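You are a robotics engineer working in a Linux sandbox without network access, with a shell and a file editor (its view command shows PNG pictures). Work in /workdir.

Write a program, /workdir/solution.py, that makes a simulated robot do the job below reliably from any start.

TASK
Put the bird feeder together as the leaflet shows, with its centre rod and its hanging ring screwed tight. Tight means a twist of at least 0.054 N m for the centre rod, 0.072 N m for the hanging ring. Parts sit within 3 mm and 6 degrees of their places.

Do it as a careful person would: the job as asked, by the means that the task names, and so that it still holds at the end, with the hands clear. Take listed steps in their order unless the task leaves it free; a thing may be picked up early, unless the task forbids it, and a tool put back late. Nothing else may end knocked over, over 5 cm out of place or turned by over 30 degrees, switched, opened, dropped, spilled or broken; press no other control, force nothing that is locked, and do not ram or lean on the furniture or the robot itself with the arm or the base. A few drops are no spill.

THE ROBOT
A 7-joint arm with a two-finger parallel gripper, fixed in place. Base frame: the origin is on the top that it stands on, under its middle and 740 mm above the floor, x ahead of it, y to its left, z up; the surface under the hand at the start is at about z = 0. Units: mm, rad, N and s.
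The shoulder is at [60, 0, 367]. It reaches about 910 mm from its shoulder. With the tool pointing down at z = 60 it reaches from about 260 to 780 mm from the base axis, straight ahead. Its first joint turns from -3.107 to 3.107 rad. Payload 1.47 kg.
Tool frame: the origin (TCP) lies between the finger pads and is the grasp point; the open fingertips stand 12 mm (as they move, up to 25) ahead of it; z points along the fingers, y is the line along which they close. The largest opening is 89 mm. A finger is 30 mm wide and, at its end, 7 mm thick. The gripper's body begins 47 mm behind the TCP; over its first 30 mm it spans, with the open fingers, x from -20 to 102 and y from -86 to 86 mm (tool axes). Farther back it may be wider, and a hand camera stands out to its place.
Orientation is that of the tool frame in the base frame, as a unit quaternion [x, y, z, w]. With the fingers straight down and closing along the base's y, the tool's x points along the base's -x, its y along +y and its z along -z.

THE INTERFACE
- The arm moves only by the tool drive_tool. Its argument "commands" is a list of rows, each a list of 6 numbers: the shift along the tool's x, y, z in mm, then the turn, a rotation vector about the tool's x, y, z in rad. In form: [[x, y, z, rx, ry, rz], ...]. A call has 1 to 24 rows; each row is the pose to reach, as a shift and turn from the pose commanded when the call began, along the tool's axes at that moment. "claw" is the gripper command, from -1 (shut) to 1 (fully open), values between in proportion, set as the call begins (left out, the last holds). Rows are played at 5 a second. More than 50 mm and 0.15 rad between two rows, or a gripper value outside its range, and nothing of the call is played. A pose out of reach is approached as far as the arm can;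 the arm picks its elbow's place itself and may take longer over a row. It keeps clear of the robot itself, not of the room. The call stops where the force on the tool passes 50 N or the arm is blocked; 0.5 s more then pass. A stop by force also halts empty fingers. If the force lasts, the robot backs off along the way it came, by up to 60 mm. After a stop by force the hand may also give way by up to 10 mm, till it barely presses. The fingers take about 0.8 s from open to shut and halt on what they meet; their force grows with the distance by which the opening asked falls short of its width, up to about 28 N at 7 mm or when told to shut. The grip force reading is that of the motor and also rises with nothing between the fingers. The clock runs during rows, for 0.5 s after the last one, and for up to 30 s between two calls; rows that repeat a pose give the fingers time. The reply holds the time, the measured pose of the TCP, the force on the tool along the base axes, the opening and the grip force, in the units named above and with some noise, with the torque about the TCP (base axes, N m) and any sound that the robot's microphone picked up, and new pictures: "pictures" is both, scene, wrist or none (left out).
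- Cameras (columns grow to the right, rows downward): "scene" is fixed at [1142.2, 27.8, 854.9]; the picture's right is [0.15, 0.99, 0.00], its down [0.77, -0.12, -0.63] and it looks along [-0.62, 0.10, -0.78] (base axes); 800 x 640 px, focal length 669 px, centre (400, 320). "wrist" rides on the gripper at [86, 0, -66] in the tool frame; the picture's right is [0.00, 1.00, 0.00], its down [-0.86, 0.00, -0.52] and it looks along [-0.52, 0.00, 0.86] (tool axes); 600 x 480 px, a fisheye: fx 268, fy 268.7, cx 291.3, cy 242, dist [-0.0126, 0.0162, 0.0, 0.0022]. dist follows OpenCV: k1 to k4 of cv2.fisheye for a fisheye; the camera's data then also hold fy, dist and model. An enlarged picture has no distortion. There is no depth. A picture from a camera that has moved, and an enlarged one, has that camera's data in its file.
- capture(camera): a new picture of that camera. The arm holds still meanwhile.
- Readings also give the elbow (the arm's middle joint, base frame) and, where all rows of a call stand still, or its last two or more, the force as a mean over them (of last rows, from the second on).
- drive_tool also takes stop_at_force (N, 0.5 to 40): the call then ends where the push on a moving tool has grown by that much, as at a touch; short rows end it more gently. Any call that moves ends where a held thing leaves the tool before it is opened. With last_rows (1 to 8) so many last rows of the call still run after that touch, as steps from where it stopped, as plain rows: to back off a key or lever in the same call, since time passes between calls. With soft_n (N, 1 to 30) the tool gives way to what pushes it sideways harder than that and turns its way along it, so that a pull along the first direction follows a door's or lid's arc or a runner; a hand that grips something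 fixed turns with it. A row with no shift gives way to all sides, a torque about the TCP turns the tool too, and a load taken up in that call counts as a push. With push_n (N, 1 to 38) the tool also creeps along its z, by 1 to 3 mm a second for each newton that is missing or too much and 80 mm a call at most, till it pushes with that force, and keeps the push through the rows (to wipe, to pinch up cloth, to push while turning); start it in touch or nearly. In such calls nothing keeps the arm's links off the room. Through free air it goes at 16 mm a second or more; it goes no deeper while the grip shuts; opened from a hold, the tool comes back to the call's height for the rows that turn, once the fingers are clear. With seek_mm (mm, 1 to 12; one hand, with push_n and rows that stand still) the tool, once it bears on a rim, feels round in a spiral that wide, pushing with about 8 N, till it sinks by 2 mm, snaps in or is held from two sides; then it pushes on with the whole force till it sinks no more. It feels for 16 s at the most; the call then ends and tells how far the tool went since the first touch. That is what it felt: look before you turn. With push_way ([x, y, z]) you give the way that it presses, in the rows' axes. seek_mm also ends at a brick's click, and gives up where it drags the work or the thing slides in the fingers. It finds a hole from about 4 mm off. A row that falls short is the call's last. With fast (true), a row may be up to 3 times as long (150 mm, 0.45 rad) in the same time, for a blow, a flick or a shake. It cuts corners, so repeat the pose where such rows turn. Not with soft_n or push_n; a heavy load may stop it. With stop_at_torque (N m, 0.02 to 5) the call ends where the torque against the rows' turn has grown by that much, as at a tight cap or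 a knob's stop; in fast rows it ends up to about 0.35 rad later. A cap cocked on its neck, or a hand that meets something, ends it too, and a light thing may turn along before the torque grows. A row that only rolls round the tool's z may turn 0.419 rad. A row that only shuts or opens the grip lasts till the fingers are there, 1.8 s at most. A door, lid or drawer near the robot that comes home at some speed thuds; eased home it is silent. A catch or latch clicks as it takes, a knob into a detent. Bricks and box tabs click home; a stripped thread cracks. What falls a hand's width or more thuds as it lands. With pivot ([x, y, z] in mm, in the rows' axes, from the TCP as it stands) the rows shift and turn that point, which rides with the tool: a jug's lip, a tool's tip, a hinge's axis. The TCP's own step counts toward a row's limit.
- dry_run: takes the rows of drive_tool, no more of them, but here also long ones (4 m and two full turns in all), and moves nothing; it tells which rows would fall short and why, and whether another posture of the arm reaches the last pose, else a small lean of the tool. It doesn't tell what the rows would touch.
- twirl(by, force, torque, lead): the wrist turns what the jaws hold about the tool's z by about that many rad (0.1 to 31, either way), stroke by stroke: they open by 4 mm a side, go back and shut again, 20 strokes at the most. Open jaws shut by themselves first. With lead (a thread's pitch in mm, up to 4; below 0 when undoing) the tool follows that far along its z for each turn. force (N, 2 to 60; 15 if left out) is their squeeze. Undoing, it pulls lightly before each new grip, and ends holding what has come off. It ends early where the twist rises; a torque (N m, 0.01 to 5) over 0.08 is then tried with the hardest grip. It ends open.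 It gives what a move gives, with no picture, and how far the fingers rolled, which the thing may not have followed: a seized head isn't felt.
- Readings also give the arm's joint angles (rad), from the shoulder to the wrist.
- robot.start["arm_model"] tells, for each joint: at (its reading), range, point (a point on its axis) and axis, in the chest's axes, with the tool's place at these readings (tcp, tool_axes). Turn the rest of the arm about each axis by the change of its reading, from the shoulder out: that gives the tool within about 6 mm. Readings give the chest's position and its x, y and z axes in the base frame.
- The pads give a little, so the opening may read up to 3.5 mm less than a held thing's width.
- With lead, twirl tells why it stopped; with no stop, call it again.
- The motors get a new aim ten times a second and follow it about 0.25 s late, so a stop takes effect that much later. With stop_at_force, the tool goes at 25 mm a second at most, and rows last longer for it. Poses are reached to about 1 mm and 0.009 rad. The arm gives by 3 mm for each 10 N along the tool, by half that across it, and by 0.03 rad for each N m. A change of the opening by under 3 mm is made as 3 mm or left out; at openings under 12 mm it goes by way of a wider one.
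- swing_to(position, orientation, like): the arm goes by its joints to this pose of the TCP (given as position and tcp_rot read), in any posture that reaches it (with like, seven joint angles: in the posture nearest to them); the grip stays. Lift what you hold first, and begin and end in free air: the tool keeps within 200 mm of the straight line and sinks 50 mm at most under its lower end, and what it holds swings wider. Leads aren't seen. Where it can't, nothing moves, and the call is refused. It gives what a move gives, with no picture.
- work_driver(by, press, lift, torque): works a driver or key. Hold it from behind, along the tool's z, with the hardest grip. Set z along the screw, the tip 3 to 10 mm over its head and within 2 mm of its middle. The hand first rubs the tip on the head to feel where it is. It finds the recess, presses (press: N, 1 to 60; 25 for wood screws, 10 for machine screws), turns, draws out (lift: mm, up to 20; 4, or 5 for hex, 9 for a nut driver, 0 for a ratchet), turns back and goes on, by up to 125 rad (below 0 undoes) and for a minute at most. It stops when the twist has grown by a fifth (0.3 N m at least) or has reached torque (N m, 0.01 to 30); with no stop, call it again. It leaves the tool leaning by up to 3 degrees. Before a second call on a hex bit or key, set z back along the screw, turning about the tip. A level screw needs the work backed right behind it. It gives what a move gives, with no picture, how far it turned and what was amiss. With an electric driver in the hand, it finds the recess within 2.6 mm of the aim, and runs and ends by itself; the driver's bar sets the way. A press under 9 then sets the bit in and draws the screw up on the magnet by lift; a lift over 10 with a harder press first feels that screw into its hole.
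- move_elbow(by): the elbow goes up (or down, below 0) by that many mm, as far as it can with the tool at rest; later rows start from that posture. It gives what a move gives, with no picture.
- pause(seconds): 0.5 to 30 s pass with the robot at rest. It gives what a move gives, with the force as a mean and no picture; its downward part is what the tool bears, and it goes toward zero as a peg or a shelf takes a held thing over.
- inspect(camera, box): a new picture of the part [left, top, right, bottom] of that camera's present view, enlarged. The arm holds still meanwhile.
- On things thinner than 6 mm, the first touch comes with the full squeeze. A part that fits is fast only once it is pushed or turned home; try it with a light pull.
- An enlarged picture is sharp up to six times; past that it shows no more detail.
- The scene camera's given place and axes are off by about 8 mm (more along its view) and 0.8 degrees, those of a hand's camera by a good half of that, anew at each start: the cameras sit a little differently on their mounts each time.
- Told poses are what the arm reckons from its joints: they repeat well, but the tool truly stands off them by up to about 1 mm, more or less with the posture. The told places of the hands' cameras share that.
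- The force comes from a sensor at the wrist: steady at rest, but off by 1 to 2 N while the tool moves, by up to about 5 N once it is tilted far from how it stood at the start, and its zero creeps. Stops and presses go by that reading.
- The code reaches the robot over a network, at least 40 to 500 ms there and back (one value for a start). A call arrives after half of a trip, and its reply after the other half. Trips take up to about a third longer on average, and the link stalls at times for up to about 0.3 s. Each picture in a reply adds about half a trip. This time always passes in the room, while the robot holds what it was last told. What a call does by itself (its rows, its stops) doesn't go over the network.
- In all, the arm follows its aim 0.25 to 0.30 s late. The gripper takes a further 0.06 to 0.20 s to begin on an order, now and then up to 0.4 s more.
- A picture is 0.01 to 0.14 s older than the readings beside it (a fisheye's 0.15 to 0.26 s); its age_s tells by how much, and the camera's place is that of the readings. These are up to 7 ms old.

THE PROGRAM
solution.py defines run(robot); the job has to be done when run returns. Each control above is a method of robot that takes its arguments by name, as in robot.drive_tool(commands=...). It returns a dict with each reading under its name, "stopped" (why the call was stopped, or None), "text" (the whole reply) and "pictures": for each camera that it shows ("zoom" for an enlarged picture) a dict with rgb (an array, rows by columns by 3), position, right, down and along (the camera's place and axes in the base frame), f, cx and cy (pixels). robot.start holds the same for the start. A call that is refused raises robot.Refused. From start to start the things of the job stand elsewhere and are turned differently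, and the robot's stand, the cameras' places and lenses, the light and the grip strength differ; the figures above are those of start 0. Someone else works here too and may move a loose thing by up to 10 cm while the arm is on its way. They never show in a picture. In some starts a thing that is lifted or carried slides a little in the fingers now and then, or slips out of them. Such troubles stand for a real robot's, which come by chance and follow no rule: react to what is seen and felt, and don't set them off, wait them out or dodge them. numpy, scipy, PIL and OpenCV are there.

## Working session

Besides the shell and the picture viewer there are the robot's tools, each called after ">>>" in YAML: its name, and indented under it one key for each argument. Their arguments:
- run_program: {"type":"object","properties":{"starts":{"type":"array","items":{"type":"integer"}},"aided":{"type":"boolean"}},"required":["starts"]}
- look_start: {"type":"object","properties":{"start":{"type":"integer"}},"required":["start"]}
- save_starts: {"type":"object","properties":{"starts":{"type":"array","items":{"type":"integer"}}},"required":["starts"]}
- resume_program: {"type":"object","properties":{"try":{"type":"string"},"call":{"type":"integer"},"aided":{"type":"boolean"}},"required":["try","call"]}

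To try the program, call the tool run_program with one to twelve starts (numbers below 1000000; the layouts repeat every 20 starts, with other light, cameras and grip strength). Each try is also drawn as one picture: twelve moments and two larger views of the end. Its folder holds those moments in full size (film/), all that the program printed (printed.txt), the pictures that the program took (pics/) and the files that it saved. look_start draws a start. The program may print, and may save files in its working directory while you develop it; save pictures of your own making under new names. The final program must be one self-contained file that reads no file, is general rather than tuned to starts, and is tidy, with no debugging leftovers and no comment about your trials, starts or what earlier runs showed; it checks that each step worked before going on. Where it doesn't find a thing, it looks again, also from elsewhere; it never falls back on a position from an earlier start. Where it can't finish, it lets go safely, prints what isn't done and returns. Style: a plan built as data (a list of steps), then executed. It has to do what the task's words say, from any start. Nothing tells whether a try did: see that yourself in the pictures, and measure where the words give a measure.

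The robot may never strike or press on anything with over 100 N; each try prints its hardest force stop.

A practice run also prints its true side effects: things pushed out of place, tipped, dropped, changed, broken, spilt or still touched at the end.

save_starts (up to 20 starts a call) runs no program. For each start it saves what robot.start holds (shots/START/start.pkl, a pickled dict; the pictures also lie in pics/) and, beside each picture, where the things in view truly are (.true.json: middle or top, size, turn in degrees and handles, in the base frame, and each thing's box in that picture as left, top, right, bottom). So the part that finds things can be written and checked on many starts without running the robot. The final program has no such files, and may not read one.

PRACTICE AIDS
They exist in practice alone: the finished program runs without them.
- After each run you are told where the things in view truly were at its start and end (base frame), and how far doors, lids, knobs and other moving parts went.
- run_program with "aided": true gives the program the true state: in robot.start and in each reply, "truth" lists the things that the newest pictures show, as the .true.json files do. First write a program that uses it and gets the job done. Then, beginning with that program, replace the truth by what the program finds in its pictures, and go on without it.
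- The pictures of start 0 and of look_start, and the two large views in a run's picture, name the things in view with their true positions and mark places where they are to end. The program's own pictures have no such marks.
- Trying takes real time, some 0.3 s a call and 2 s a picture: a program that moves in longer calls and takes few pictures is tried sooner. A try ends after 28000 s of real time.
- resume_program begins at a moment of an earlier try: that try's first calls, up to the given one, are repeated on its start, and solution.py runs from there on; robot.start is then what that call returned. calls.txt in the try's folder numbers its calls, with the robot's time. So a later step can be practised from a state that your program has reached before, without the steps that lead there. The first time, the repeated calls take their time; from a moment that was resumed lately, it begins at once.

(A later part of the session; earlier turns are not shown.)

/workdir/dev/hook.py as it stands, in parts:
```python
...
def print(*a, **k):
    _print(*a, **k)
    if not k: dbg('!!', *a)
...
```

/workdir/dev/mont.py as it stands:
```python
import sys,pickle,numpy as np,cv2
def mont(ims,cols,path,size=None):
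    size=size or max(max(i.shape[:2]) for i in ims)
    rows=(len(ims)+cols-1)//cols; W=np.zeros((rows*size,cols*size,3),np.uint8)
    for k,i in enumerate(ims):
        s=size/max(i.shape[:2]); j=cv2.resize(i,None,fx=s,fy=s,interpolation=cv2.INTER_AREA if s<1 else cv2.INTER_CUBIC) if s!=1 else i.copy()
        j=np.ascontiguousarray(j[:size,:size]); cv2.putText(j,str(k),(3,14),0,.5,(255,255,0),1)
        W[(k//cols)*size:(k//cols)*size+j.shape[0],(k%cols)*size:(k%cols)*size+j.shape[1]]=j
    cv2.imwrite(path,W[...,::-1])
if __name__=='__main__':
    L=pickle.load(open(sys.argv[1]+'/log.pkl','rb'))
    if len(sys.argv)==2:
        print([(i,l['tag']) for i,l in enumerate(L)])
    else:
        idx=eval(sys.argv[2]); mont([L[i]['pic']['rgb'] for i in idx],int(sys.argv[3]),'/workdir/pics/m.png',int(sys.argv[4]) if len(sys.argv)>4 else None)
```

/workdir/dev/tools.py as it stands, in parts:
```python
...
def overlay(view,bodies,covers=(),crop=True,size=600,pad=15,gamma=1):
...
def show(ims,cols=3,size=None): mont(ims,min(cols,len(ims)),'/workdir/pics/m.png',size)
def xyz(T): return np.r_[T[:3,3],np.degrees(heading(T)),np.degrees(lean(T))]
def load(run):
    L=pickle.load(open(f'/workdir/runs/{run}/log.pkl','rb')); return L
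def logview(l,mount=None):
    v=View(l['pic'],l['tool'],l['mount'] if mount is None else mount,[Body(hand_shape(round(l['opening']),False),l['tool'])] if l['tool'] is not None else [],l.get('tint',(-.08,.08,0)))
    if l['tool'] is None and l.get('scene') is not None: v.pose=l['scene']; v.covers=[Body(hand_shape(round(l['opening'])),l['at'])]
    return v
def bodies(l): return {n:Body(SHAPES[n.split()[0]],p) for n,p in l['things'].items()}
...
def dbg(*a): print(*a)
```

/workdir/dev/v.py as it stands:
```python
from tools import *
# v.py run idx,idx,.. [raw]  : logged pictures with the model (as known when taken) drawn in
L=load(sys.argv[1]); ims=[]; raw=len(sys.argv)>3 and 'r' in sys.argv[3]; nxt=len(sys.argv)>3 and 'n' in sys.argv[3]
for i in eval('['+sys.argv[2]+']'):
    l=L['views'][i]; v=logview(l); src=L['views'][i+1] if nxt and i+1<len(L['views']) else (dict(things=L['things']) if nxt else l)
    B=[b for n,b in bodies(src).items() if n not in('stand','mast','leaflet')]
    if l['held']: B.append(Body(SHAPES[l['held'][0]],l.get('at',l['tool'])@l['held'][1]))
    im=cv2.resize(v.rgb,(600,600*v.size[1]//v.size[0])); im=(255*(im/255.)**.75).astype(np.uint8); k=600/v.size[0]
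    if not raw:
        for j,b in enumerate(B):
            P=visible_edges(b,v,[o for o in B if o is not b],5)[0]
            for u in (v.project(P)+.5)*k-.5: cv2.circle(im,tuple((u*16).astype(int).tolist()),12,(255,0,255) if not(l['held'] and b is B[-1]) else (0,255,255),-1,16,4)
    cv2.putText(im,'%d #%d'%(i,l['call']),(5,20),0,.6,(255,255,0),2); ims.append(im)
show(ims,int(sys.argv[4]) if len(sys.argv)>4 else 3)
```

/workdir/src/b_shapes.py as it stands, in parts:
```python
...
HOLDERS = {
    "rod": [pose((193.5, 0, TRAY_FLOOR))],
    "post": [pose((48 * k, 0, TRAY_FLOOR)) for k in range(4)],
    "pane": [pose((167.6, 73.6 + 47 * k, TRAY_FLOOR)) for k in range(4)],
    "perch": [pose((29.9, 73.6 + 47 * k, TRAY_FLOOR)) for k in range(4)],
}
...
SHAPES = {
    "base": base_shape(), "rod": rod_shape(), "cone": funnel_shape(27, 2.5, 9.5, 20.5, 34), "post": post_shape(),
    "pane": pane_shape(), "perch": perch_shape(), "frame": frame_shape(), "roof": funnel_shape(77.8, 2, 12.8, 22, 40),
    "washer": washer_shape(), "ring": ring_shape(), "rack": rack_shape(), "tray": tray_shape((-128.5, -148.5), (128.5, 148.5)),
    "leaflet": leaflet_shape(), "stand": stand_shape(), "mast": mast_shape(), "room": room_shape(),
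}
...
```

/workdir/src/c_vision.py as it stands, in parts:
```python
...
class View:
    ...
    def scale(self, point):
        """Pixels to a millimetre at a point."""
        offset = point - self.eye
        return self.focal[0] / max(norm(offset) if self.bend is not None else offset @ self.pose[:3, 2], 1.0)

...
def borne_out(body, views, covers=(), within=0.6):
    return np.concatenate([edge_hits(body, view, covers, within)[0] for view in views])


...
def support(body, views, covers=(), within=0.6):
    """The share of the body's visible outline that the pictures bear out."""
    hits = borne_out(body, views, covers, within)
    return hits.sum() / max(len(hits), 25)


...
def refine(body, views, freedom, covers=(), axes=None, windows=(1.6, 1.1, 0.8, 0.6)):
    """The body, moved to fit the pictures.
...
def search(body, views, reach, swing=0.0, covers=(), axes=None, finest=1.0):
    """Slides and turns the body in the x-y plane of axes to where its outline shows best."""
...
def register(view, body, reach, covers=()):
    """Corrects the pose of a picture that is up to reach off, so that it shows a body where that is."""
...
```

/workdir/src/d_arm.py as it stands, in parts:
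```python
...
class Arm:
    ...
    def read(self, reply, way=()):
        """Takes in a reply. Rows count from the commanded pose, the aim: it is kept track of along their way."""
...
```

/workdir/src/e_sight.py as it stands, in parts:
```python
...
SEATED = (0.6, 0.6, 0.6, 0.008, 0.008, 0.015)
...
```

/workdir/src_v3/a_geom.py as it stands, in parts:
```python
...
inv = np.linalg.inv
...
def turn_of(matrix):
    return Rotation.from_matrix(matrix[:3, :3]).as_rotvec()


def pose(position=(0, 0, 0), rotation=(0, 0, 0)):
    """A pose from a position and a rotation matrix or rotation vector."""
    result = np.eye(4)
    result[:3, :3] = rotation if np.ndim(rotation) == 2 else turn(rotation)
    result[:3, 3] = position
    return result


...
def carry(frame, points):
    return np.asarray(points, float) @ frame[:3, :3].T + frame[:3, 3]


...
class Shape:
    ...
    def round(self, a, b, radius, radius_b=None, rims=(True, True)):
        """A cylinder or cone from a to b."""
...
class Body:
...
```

```bash
cd /workdir/dev; python3 v.py 022_start11 "6,7,8,9,10,11" r 3; grep -n "pane 4" ../runs/022_start11/dbg.log | cut -c1-200 | head -40
```

```text
7:#20 p7 survey rack [431.17 254.5    0.   135.34   0.  ] lost ['perch 3', 'perch 2', 'pane 4', 'pane 1', 'rod 1']
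10:#20 p7 spot pane 4 0.54 [279.     0.37  11.26 139.72  32.27]
141:#294 p74 study pane 4 0.39 [274.17  -9.31   8.04 140.61  40.64] [289.06  12.07  38.39]
142:#294 p74 study pane 4 0.38 [297.25   4.8   38.6  -18.16  24.39] [280.77   5.93  75.03]
143:#294 p74 study pane 4 0.41 [286.73 -22.68   6.59 148.98  43.64] [294.49   3.81  35.53]
144:#294 p74 study pane 4 0.29 [260.15   6.15  21.63 114.12  47.38] [287.82  16.19  48.71]
145:#294 p74 study pane 4 0.40 [273.58  -9.82   7.18 -39.36  40.6 ] [288.49  11.52  37.55]
146:#294 p74 study pane 4 0.41 [275.68 -12.32   6.73 143.43  41.36] [288.21  10.95  36.76]
147:#294 p74 study pane 4 0.41 [274.89 -11.21   7.01 142.91  41.2 ] [287.83  11.74  37.11]
148:#294 p74 !! pane 4: the part is not where it was seen
149:#300 p76 above pane 4 0.00 [0. 0. 0.] 0.00 2.0
150:#300 p76 spot pane 4 0.40 [234.    90.52   2.72 140.19   7.69]
152:#306 p78 above pane 4 0.00 [0. 0. 0.] 0.00 2.0
153:#306 p78 spot pane 4 0.42 [234.96  97.16  12.   -44.9  104.8 ]
155:#312 p80 above pane 4 0.28 [ 1.54 -0.58  0.22] 0.26 2.5
156:#312 p80 spot pane 4 0.53 [588.9  -78.02  14.45  45.39  23.45]
157:#321 p83 study pane 4 0.46 [596.06 -77.73  13.54  46.72  21.32] [584.01 -69.6   50.8 ]
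158:#321 p83 study pane 4 0.44 [ 566.13  -25.13   12.62 -125.66   37.69] [590.56 -26.29  44.27]
159:#321 p83 study pane 4 0.43 [592.23 -75.32  25.11  46.55  21.18] [580.49 -66.9   62.41]
160:#321 p83 study pane 4 0.36 [598.87 -79.6   26.7   47.    26.91] [583.99 -69.29  62.36]
161:#321 p83 study pane 4 0.46 [ 595.46  -78.33   13.55 -133.49   21.22] [583.7  -69.89  50.84]
162:#321 p83 study pane 4 0.42 [590.5  -76.28  26.55  45.6   20.93] [580.09 -66.49  63.91]
163:#321 p83 study pane 4 0.46 [595.16 -78.45  13.93  46.48  21.23] [583.42 -69.97  51.21]
164:#321 p83 !! pane 4: the part is not where it was seen
167:#327 p85 above pane 4 0.31 [ 0.45 -0.97 -0.93] 0.33 0.7
168:#327 p85 spot pane 4 0.38 [587.2  -79.33  15.3   46.72  16.86]
170:#333 p87 above pane 4 0.24 [ 0.7   0.85 -0.99] 0.27 1.6
171:#333 p87 spot pane 4 0.34 [630.1  125.59  27.22 143.8   20.88]
173:#339 p89 above pane 4 0.00 [0. 0. 0.] 0.00 2.0
174:#339 p89 spot pane 4 0.52 [ 781.28 -260.62   19.97   43.82   19.19]
175:#351 p92 study pane 4 0.19 [ 781.   -261.1    10.73   32.54   20.25] [ 788.99 -249.79   48.26]
176:#351 p92 study pane 4 0.26 [ 823.43 -212.19   14.66 -133.17   40.28] [ 806.13 -231.41   45.17]
177:#351 p92 study pane 4 0.39 [ 784.11 -254.29   10.48   46.21   30.07] [ 798.86 -240.71   45.1 ]
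178:#351 p92 study pane 4 0.21 [ 776.06 -268.36    8.74   27.3    35.54] [ 781.8  -245.83   41.29]
179:#351 p92 study pane 4 0.19 [ 778.36 -262.66   11.92 -146.14   18.13] [ 785.66 -252.58   49.93]
180:#351 p92 study pane 4 0.37 [ 791.87 -246.32    7.77   45.82   18.19] [ 801.36 -238.2    45.77]
181:#351 p92 study pane 4 0.19 [ 778.59 -263.42   10.86   33.47   18.94] [ 785.83 -252.64   48.69]
182:#351 p92 !! pane 4: the part is not where it was seen
184:#357 p94 above pane 4 0.00 [0. 0. 0.] 0.00 2.0
185:#357 p94 spot pane 4 0.44 [ 850.78 -191.64    0.     45.47    0.  ]
```

View /workdir/pics/m.png

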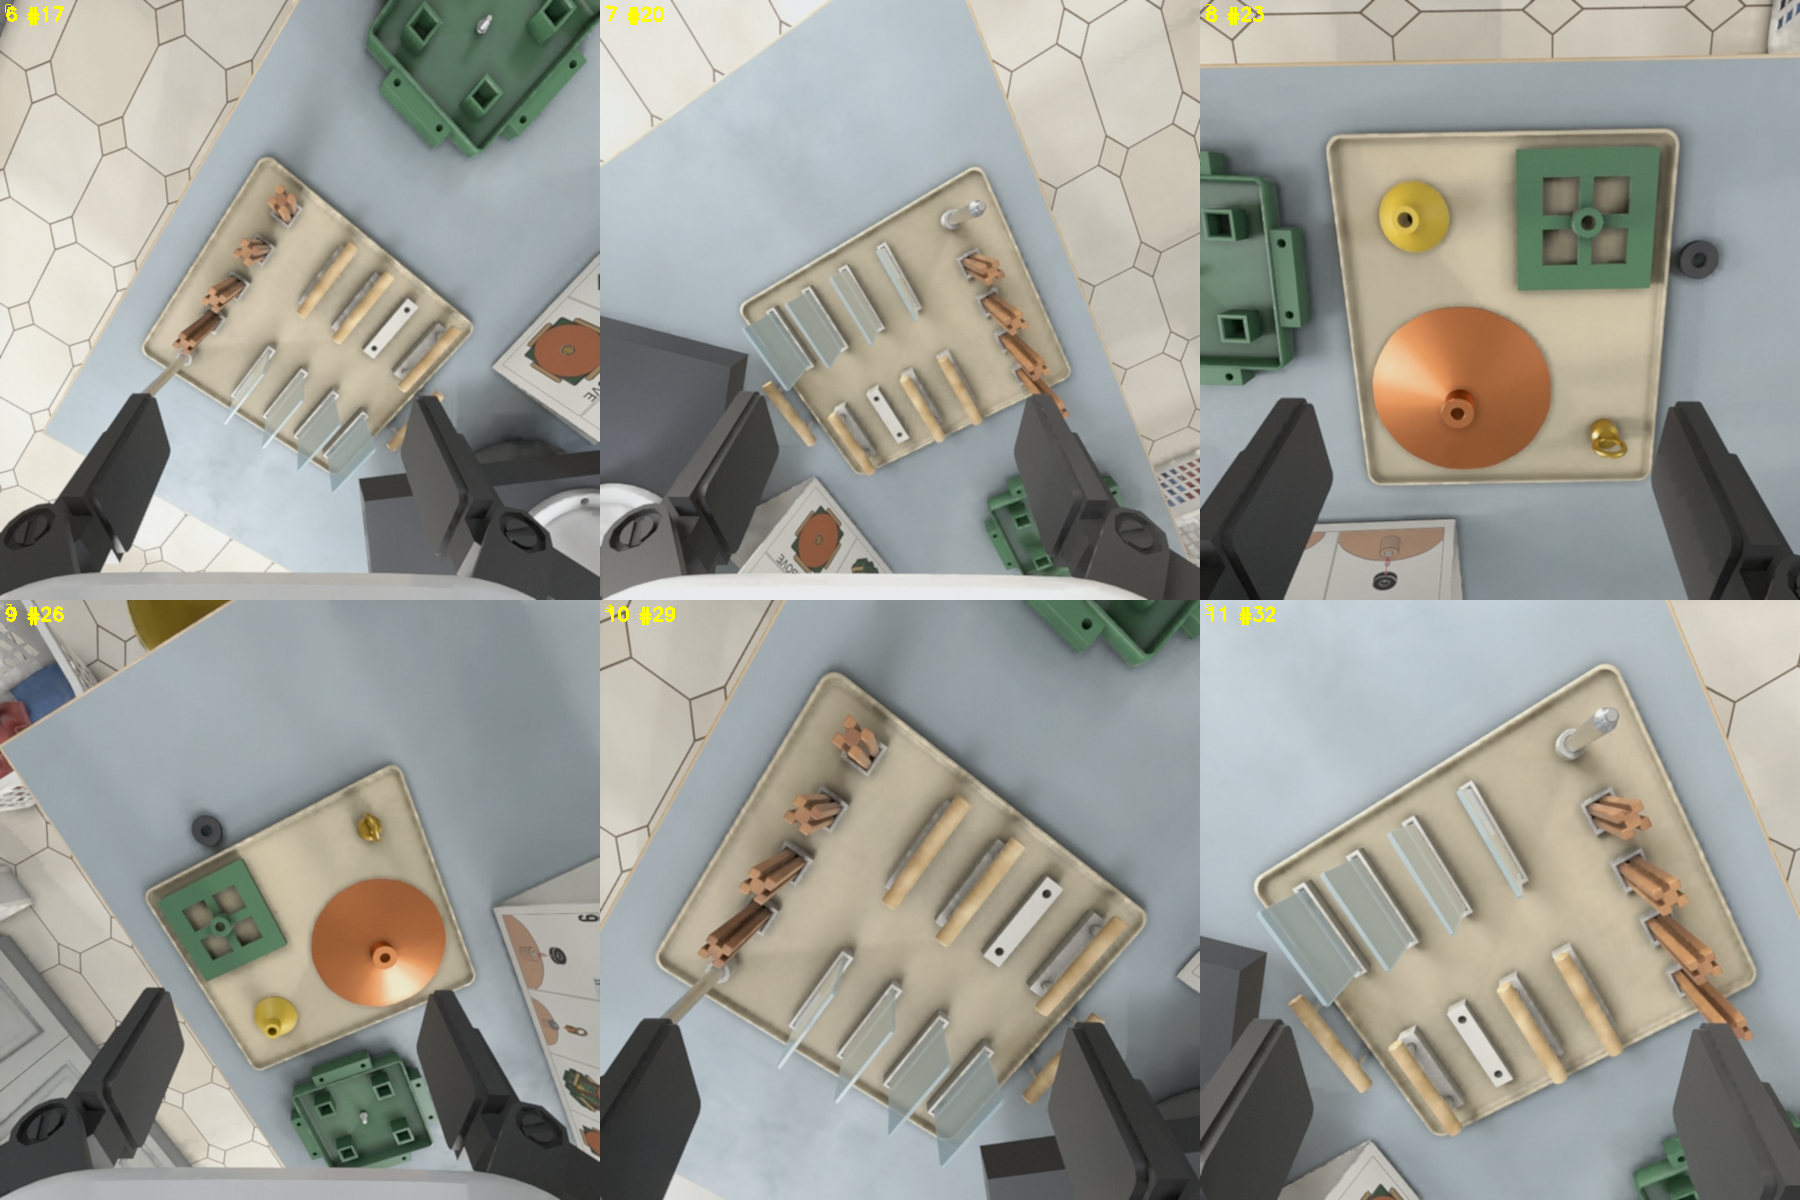

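```bash
cd /workdir/dev; cat > t40.py <<'E'
from tools import *
L=load(sys.argv[1]); idx=eval(sys.argv[2]); V=[logview(L['views'][i]) for i in idx]
nx=L['views'][idx[-1]+1]; B=bodies(nx); rack=B['rack']
ims=[]
allp={f"{k} {n}":Body(SHAPES[k],rack.pose@h) for k,H in HOLDERS.items() for n,h in enumerate(H,1)}
for name,b in allp.items():
    cov=[o for n,o in allp.items() if n!=name]+[B[n] for n in ('rack','stand','mast','base') if n in B]
    s=refine(b,V,SEATED,cov)
    print(name,'%.2f'%support(b,V,cov),'-> %.2f'%support(s,V,cov),['%.2f/%d'%(support(s,[v],cov),len(borne_out(s,[v],cov))) for v in V],'w1.0 %.2f'%support(s,V,cov,1.0),'w1.5 %.2f'%support(s,V,cov,1.5),(xyz(s.pose)-xyz(b.pose)), 'scale',[round(v.scale(b.centre),2) for v in V])
    if name in sys.argv[3].split(','):
        for v in V: ims.append(overlay(v,[s],cov,size=450))
show(ims,4)
E
python3 t40.py 022_start11 "[6,7]" "pane 4,pane 1,rod 1,perch 2"; python3 t40.py 022_start11 "[10,11]" "pane 4,pane 1,rod 1,perch 2" >/dev/null; python3 t40.py 022_start11 "[6,7]" "pane 4,pane 1,rod 1,perch 2" > /dev/null
```

```text
rod 1 0.28 -> 0.52 ['0.56/18', '0.40/42'] w1.0 0.62 w1.5 0.75 [-2.87  1.09 -0.04 -0.    1.12] scale [np.float64(1.04), np.float64(1.22)]
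post 1 0.44 -> 0.75 ['0.79/53', '0.71/52'] w1.0 0.82 w1.5 0.93 [ 1.38  0.02 -0.   -1.76  1.41] scale [np.float64(1.1), np.float64(0.94)]
post 2 0.39 -> 0.64 ['0.84/57', '0.52/96'] w1.0 0.77 w1.5 0.91 [-0.88  1.64  0.25 -0.39  0.64] scale [np.float64(1.06), np.float64(0.98)]
post 3 0.40 -> 0.73 ['0.89/70', '0.61/85'] w1.0 0.86 w1.5 0.93 [-2.    2.06  0.12  0.47  1.11] scale [np.float64(1.02), np.float64(1.02)]
post 4 0.41 -> 0.74 ['0.65/87', '0.84/71'] w1.0 0.86 w1.5 0.92 [-2.35  1.38 -0.16 -0.82  1.01] scale [np.float64(0.99), np.float64(1.06)]
pane 1 0.42 -> 0.57 ['0.80/43', '0.28/34'] w1.0 0.68 w1.5 0.72 [ 0.61 -1.06  0.19  0.45  1.69] scale [np.float64(0.91), np.float64(1.01)]
pane 2 0.41 -> 0.77 ['0.70/44', '0.84/39'] w1.0 0.77 w1.5 0.82 [-2.5   0.04  1.88 -0.36  1.24] scale [np.float64(0.89), np.float64(0.99)]
pane 3 0.49 -> 0.67 ['0.51/43', '0.82/44'] w1.0 0.73 w1.5 0.83 [-1.8  -0.54 -0.34 -0.17  0.68] scale [np.float64(0.87), np.float64(0.97)]
pane 4 0.53 -> 0.56 ['0.34/45', '0.78/47'] w1.0 0.60 w1.5 0.78 [-0.27  0.15 -0.87 -0.11  0.55] scale [np.float64(0.85), np.float64(0.96)]
perch 1 0.56 -> 0.67 ['0.46/43', '0.90/40'] w1.0 0.72 w1.5 0.91 [-0.53  0.07 -0.73  0.44  1.15] scale [np.float64(0.94), np.float64(0.87)]
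perch 2 0.40 -> 0.58 ['0.58/41', '0.59/41'] w1.0 0.69 w1.5 0.86 [-1.61  0.88  1.56 -0.45  1.29] scale [np.float64(0.92), np.float64(0.85)]
perch 3 0.14 -> 0.21 ['0.19/43', '0.24/40'] w1.0 0.22 w1.5 0.26 [-0.85 -0.44  0.85  0.26  0.62] scale [np.float64(0.9), np.float64(0.84)]
perch 4 0.49 -> 0.62 ['0.55/47', '0.69/43'] w1.0 0.59 w1.5 0.83 [-0.77  1.19  1.59 -0.24  1.95] scale [np.float64(0.88), np.float64(0.83)]
```

View /workdir/pics/m.png

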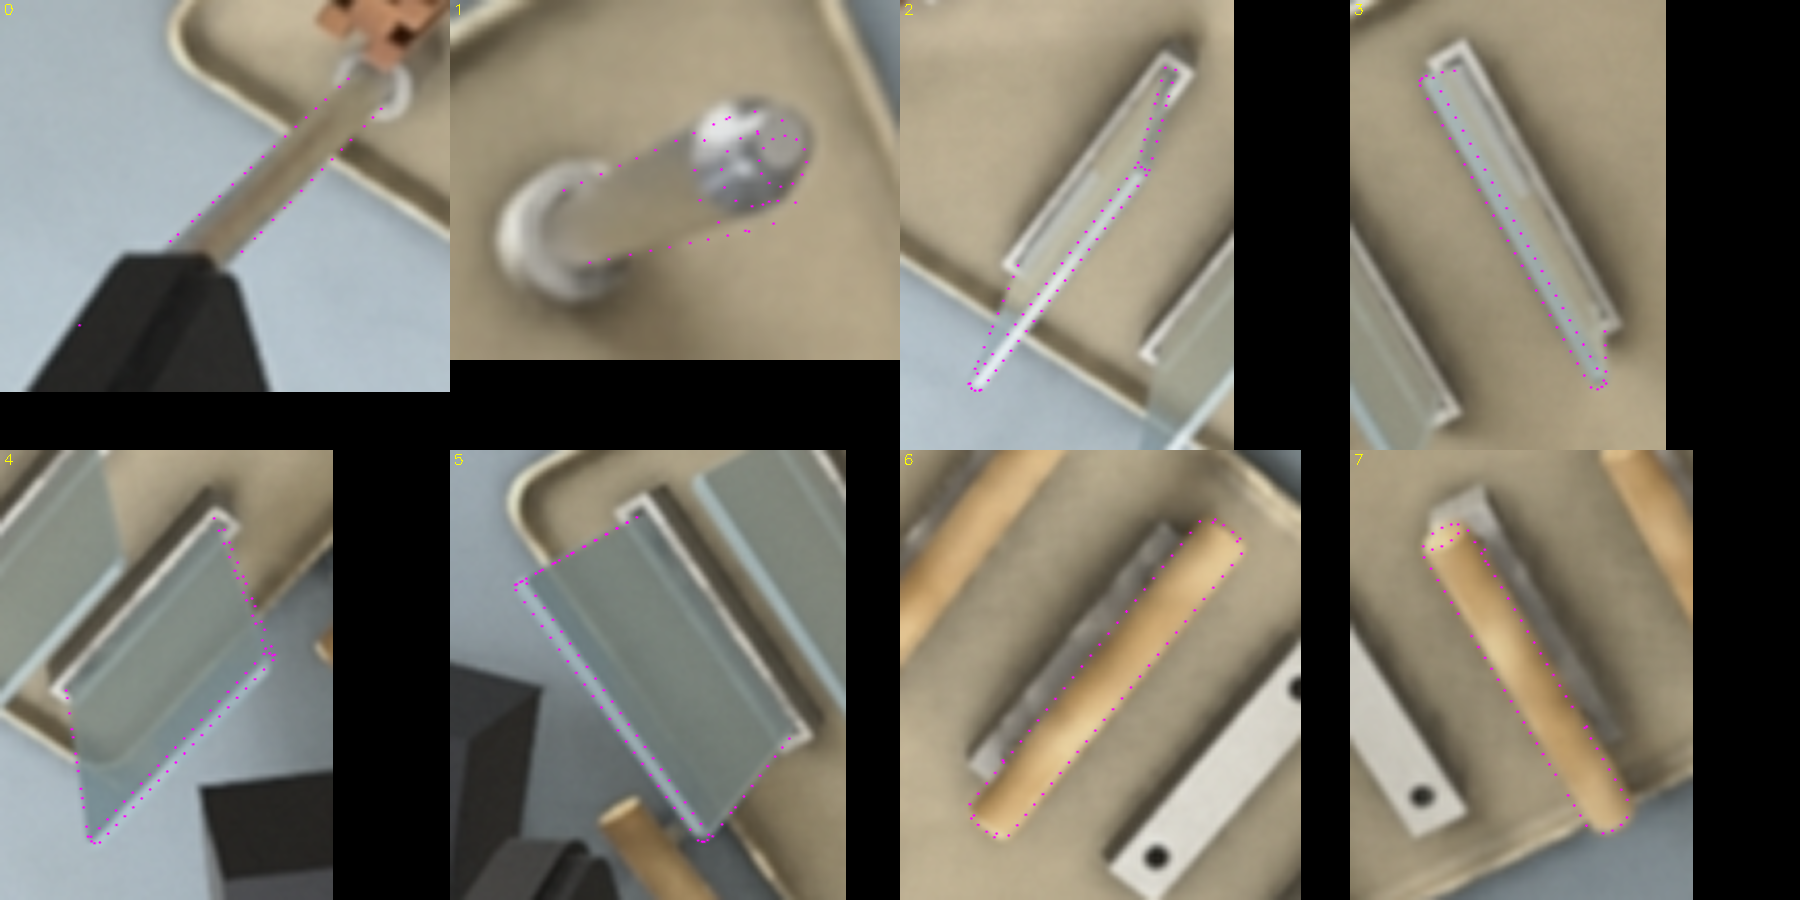

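```bash
cd /workdir/dev; cat > t41.py <<'E'
from tools import *
import re
for run in sorted(glob.glob('/workdir/runs/02[02]_*')):
    run=run.split('/')[-1]
    try: L=load(run)
    except Exception: continue
    txt=open(f'/workdir/runs/{run}/dbg.log').read()
    m=re.search(r'p(\d+) survey rack',txt)
    if not m: continue
    k=int(m.group(1)); V=[logview(L['views'][i]) for i in (k-1,k)]
    B=bodies(L['views'][k+1]); rack=B['rack']
    allp={f"{k} {n}":Body(SHAPES[k],rack.pose@h) for k,H in HOLDERS.items() for n,h in enumerate(H,1)}
    def sc():
        out=[]
        for name,b in allp.items():
            cov=[o for n,o in allp.items() if n!=name]+[B[n] for n in ('rack','stand','mast','base') if n in B]
            out.append(support(refine(b,V,SEATED,cov),V,cov))
        return np.array(out)
    a=sc(); old=[v.pose.copy() for v in V]
    s0=[support(rack,[v],list(allp.values())) for v in V]
    for v in V: register(v,rack,3,list(allp.values()))
    s1=[support(rack,[v],list(allp.values())) for v in V]
    b=sc()
    print(run,'rack',np.array(s0),np.array(s1),[np.r_[carry(inv(v.pose),rack.centre)-carry(inv(o),rack.centre),1000*turn_of(inv(v.pose)@o)].round(1).tolist() for v,o in zip(V,old)])
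    print('   ',a); print('   ',b)
E
timeout 500 python3 t41.py
```

```text
020_start2 rack [0.48 0.76] [0.82 0.81] [[-1.2, -0.4, -0.6, 3.5, 1.7, -1.7], [-0.0, -0.4, -0.4, -1.6, -5.4, -2.5]]
    [0.82 0.83 0.83 0.84 0.78 0.89 0.88 0.81 0.75 0.82 0.81 0.88 0.87]
    [0.86 0.92 0.86 0.9  0.84 0.84 0.82 0.74 0.78 0.82 0.87 0.82 0.89]
020_start3 rack [0.71 0.7 ] [0.8  0.78] [[-0.2, 0.2, -1.0, -1.9, 6.7, 0.5], [-0.0, 0.2, -1.0, -2.9, -4.1, -0.2]]
    [0.55 0.74 0.83 0.81 0.86 0.86 0.88 0.86 0.7  0.84 0.88 0.74 0.86]
    [0.76 0.82 0.85 0.84 0.86 0.83 0.86 0.86 0.71 0.85 0.88 0.72 0.86]
020_start5 rack [0.71 0.74] [0.79 0.82] [[-0.1, -0.1, -0.8, 1.4, 2.6, 1.6], [0.4, -0.1, -1.2, -3.2, -4.4, -2.0]]
    [0.84 0.94 0.9  0.82 0.77 0.92 0.88 0.71 0.81 0.75 0.84 0.79 0.4 ]
    [0.85 0.93 0.91 0.81 0.76 0.92 0.88 0.72 0.82 0.77 0.85 0.82 0.36]
020_start6 rack [0.82 0.57] [0.87 0.84] [[-0.6, 0.0, -1.3, -1.9, 4.5, 0.8], [-0.5, 0.8, -1.0, -2.2, -7.0, -3.8]]
    [0.72 0.77 0.75 0.76 0.83 0.64 0.76 0.69 0.54 0.69 0.76 0.63 0.67]
    [0.71 0.86 0.83 0.84 0.88 0.84 0.88 0.8  0.74 0.9  0.85 0.84 0.94]
020_start8 rack [0.65 0.8 ] [0.8  0.83] [[0.0, 0.3, -1.1, -2.3, -6.1, -3.1], [-0.4, -0.1, -1.0, -1.4, 4.4, 2.3]]
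    [0.73 0.79 0.86 0.78 0.88 0.83 0.87 0.77 0.69 0.78 0.36 0.79 0.88]
    [0.74 0.77 0.84 0.8  0.85 0.8  0.89 0.79 0.67 0.8  0.32 0.81 0.87]
020_start9 rack [0.68 0.57] [0.73 0.68] [[0.2, -0.1, -0.5, -4.2, -4.9, -0.9], [-0.6, -0.1, -0.8, -0.6, 5.9, 0.3]]
    [0.85 0.81 0.85 0.78 0.83 0.86 0.83 0.69 0.77 0.78 0.83 0.7  0.83]
    [0.64 0.75 0.71 0.75 0.74 0.84 0.79 0.71 0.69 0.7  0.8  0.74 0.8 ]
022_start10 rack [0.84 0.71] [0.81 0.8 ] [[-0.3, -0.5, -0.8, -0.8, 6.5, 2.7], [-0.2, 0.0, -0.7, -3.1, -7.2, -1.3]]
    [0.69 0.86 0.87 0.87 0.84 0.87 0.85 0.81 0.74 0.33 0.93 0.84 0.87]
    [0.81 0.86 0.84 0.84 0.86 0.88 0.8  0.81 0.74 0.41 0.94 0.82 0.85]
022_start11 rack [0.58 0.72] [0.7  0.74] [[0.5, 0.6, -0.4, -1.4, 8.5, 1.4], [0.6, -0.3, -0.8, -1.8, -2.5, -3.7]]
    [0.52 0.75 0.64 0.73 0.74 0.57 0.77 0.67 0.56 0.67 0.58 0.21 0.62]
    [0.81 0.82 0.79 0.77 0.8  0.72 0.79 0.8  0.74 0.82 0.74 0.21 0.87]
022_start12 rack [0.63 0.6 ] [0.68 0.71] [[0.1, 0.5, -0.8, -1.0, 5.9, 0.6], [0.9, -0.2, -1.2, -6.1, -0.0, -1.5]]
    [0.46 0.73 0.75 0.74 0.68 0.74 0.79 0.65 0.58 0.8  0.69 0.69 0.73]
    [0.62 0.78 0.76 0.74 0.75 0.77 0.77 0.71 0.58 0.79 0.78 0.72 0.82]
022_start13 rack [0.74 0.64] [0.81 0.71] [[0.3, -0.4, -1.3, -3.0, -2.9, -1.4], [-0.6, -0.3, -1.2, 2.7, 6.6, 1.6]]
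    [0.71 0.84 0.87 0.74 0.76 0.87 0.84 0.77 0.74 0.34 0.84 0.69 0.84]
    [0.72 0.76 0.77 0.67 0.72 0.85 0.85 0.76 0.76 0.41 0.81 0.66 0.82]
022_start16 rack [0.78 0.69] [0.81 0.8 ] [[0.4, -0.3, -0.3, -0.2, -1.9, -0.8], [0.3, 0.1, -0.4, -0.9, 4.0, -0.7]]
    [0.66 0.82 0.8  0.81 0.82 0.56 0.71 0.71 0.57 0.77 0.74 0.17 0.85]
    [0.71 0.86 0.81 0.79 0.81 0.65 0.77 0.77 0.7  0.79 0.73 0.18 0.85]
022_start17 rack [0.68 0.62] [0.69 0.68] [[-0.2, -0.2, -0.7, 3.7, 5.8, 0.4], [-0.1, -0.0, -1.1, -1.9, -3.5, -2.2]]
    [0.59 0.76 0.84 0.81 0.77 0.72 0.8  0.64 0.71 0.37 0.77 0.73 0.82]
    [0.66 0.77 0.88 0.81 0.81 0.73 0.77 0.65 0.73 0.37 0.78 0.71 0.79]
022_start18 rack [0.45 0.83] [0.81 0.83] [[-0.7, 0.7, -0.2, -1.6, -8.7, -1.9], [-0.4, -0.3, -0.6, -1.4, 3.7, -0.2]]
    [0.84 0.63 0.74 0.74 0.75 0.74 0.73 0.71 0.66 0.57 0.61 0.24 0.58]
    [0.49 0.8  0.92 0.89 0.87 0.84 0.9  0.82 0.77 0.84 0.78 0.21 0.87]
022_start19 rack [0.77 0.66] [0.77 0.79] [[-0.3, -0.4, -1.1, 0.5, 4.0, 2.5], [-0.3, 0.0, -0.7, -2.4, -3.0, -1.2]]
    [0.84 0.7  0.8  0.82 0.81 0.76 0.83 0.81 0.76 0.89 0.78 0.79 0.9 ]
    [0.85 0.8  0.85 0.84 0.85 0.84 0.83 0.83 0.76 0.86 0.81 0.73 0.87]
```

```bash
cd /workdir/runs; for k in rod post pane perch cone frame roof washer ring; do echo -n "confirm $k: "; cat 02[02]_*/dbg.log | grep -oP "confirm $k( \d)? \K\d\.\d\d" | sort | head -8 | tr '\n' ' '; echo; done; for k in rod post pane perch cone frame roof washer ring; do echo -n "above $k: "; cat 020_*/dbg.log 022_start1[0236789]/dbg.log | grep -oP "above $k( \d)? \K\d\.\d\d" | sort | grep -v '^0.[0-3]' | head -12 | tr '\n' ' '; echo; done;  echo -n "load: "; cat 02[02]_*/dbg.log | grep -oP " load \K\d\.\d\d" | sort | head -20 | tr '\n' ' '; echo;  echo -n "follow: "; cat 02[02]_*/dbg.log | grep -oP " follow \w+ \K\d\.\d\d"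 | sort | head -30 | tr '\n' ' '; echo; grep -h "!!" 022_start1[0236789]/dbg.log 020_*/dbg.log | grep -v "==" | cut -d' ' -f4- | sed 's/ [0-9]:/:/' | sort | uniq -c | sort -rn; grep -h review 02[02]_*/dbg.log | cut -c1-600 | sed 's/np.float[0-9]*//g' | head -3
```

```text
confirm rod: 0.89 0.91 0.93 0.94 0.94 0.94 0.94 0.95 
confirm post: 0.88 0.88 0.89 0.90 0.90 0.91 0.92 0.92 
confirm pane: 0.53 0.79 0.84 0.85 0.86 0.86 0.87 0.88 
confirm perch: 0.84 0.87 0.88 0.91 0.92 0.93 0.93 0.93 
confirm cone: 0.02 0.07 0.98 0.98 0.98 0.98 0.99 0.99 
confirm frame: 0.12 0.96 0.98 0.98 0.98 0.98 0.98 0.99 
confirm roof: 0.81 0.82 0.82 0.85 0.85 0.85 0.86 0.86 
confirm washer: 0.86 0.87 0.88 0.89 0.89 0.89 0.89 0.90 
confirm ring: 0.72 0.73 0.74 0.86 0.91 0.93 0.94 0.94 
above rod: 0.78 0.84 0.88 0.88 0.89 0.89 0.89 0.90 0.90 0.90 0.91 0.91 
above post: 0.83 0.84 0.85 0.88 0.90 0.91 0.91 0.91 0.92 0.92 0.93 0.93 
above pane: 0.64 0.74 0.75 0.80 0.81 0.83 0.86 0.86 0.86 0.87 0.87 0.88 
above perch: 0.42 0.88 0.91 0.91 0.91 0.92 0.93 0.93 0.94 0.94 0.94 0.95 
above cone: 0.91 0.93 0.94 0.95 0.96 0.96 0.97 0.98 0.98 0.98 0.99 0.99 
above frame: 0.92 0.92 0.93 0.93 0.94 0.95 0.96 0.97 0.97 0.98 0.99 1.00 
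above roof: 0.80 0.81 0.81 0.85 0.86 0.86 0.87 0.87 0.87 0.87 0.88 0.88 
above washer: 0.64 0.65 0.88 0.89 0.89 0.90 0.90 0.91 0.91 0.92 0.93 0.95 
above ring: 0.67 0.73 0.80 0.84 0.84 0.88 0.88 0.92 0.93 0.93 0.95 0.95 
load: 0.35 0.37 0.62 0.66 0.67 0.70 0.70 0.70 0.71 0.71 0.75 0.75 0.75 0.75 0.77 0.77 0.77 0.78 0.78 0.79 
follow: 0.42 0.46 0.46 0.48 0.49 0.50 0.50 0.50 0.51 0.52 0.52 0.53 0.53 0.53 0.53 0.54 0.54 0.54 0.54 0.54 0.55 0.55 0.55 0.56 0.56 0.56 0.56 0.56 0.56 0.56 
     13 review []
      7 pane: the part does not go in
      4 pane: the part was not found
      2 washer: the part slipped out of the fingers
      2 pane: the part is not where it was seen
      2 cone: the part is not where it was seen
      1 washer: the part catches on something
      1 perch: the part does not go in
      1 perch: no grip is in reach
      1 pane: the part slipped out of the fingers
      1 frame: the part is not where it was seen
      1 frame: the fingers met something on their way
      1 frame: the fingers did not close on the part
      1 cone: the fingers did not close on the part
      1 calls 869 pictures 195 real 4163 s cpu 526 s
      1 calls 793 pictures 158 real 3374 s cpu 359 s
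      1 calls 715 pictures 179 real 4278 s cpu 931 s
      1 calls 690 pictures 163 real 2542 s cpu 347 s
      1 calls 620 pictures 145 real 2808 s cpu 290 s
      1 calls 619 pictures 142 real 2646 s cpu 243 s
      1 calls 595 pictures 138 real 2361 s cpu 281 s
      1 calls 591 pictures 144 real 2770 s cpu 246 s
      1 calls 580 pictures 135 real 2496 s cpu 280 s
      1 calls 575 pictures 134 real 2507 s cpu 347 s
      1 calls 573 pictures 138 real 3041 s cpu 282 s
      1 calls 570 pictures 135 real 2606 s cpu 282 s
      1 calls 564 pictures 133 real 2879 s cpu 341 s
#580 p134 review {'base': (357, (0.82)), 'rod 1': (0, 0), 'cone': (0, 0), 'post 1': (41, (0.9)), 'post 2': (0, 0), 'post 3': (38, (1.0)), 'post 4': (0, 0), 'pane 1': (0, 0), 'pane 2': (0, 0), 'pane 3': (2, (1.0)), 'pane 4': (4, (0.75)), 'perch 1': (150, (0.99)), 'perch 2': (41, (0.88)), 'perch 3': (85, (0.94)), 'perch 4': (96, (0.9)), 'frame': (6, (0.67)), 'roof': (1112, (0.96)), 'washer': (188, (0.99)), 'ring': (367, (0.94))}
#580 p134 !! review []
#793 p157 review {'base': (406, (0.77)), 'rod 1': (0, 0), 'cone': (0, 0), 'post 1': (40, (0.92)), 'post 2': (0, 0), 'post 3': (5, (1.0)), 'post 4': (40, (0.78)), 'pane 1': (4, (1.0)), 'pane 2': (0, 0), 'pane 3': (0, 0), 'pane 4': (4, (1.0)), 'perch 1': (96, (0.99)), 'perch 2': (103, (0.91)), 'perch 3': (48, (0.98)), 'perch 4': (147, (0.94)), 'frame': (6, (1.0)), 'roof': (1123, (0.97)), 'washer': (191, (0.97)), 'ring': (378, (0.92))}
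```

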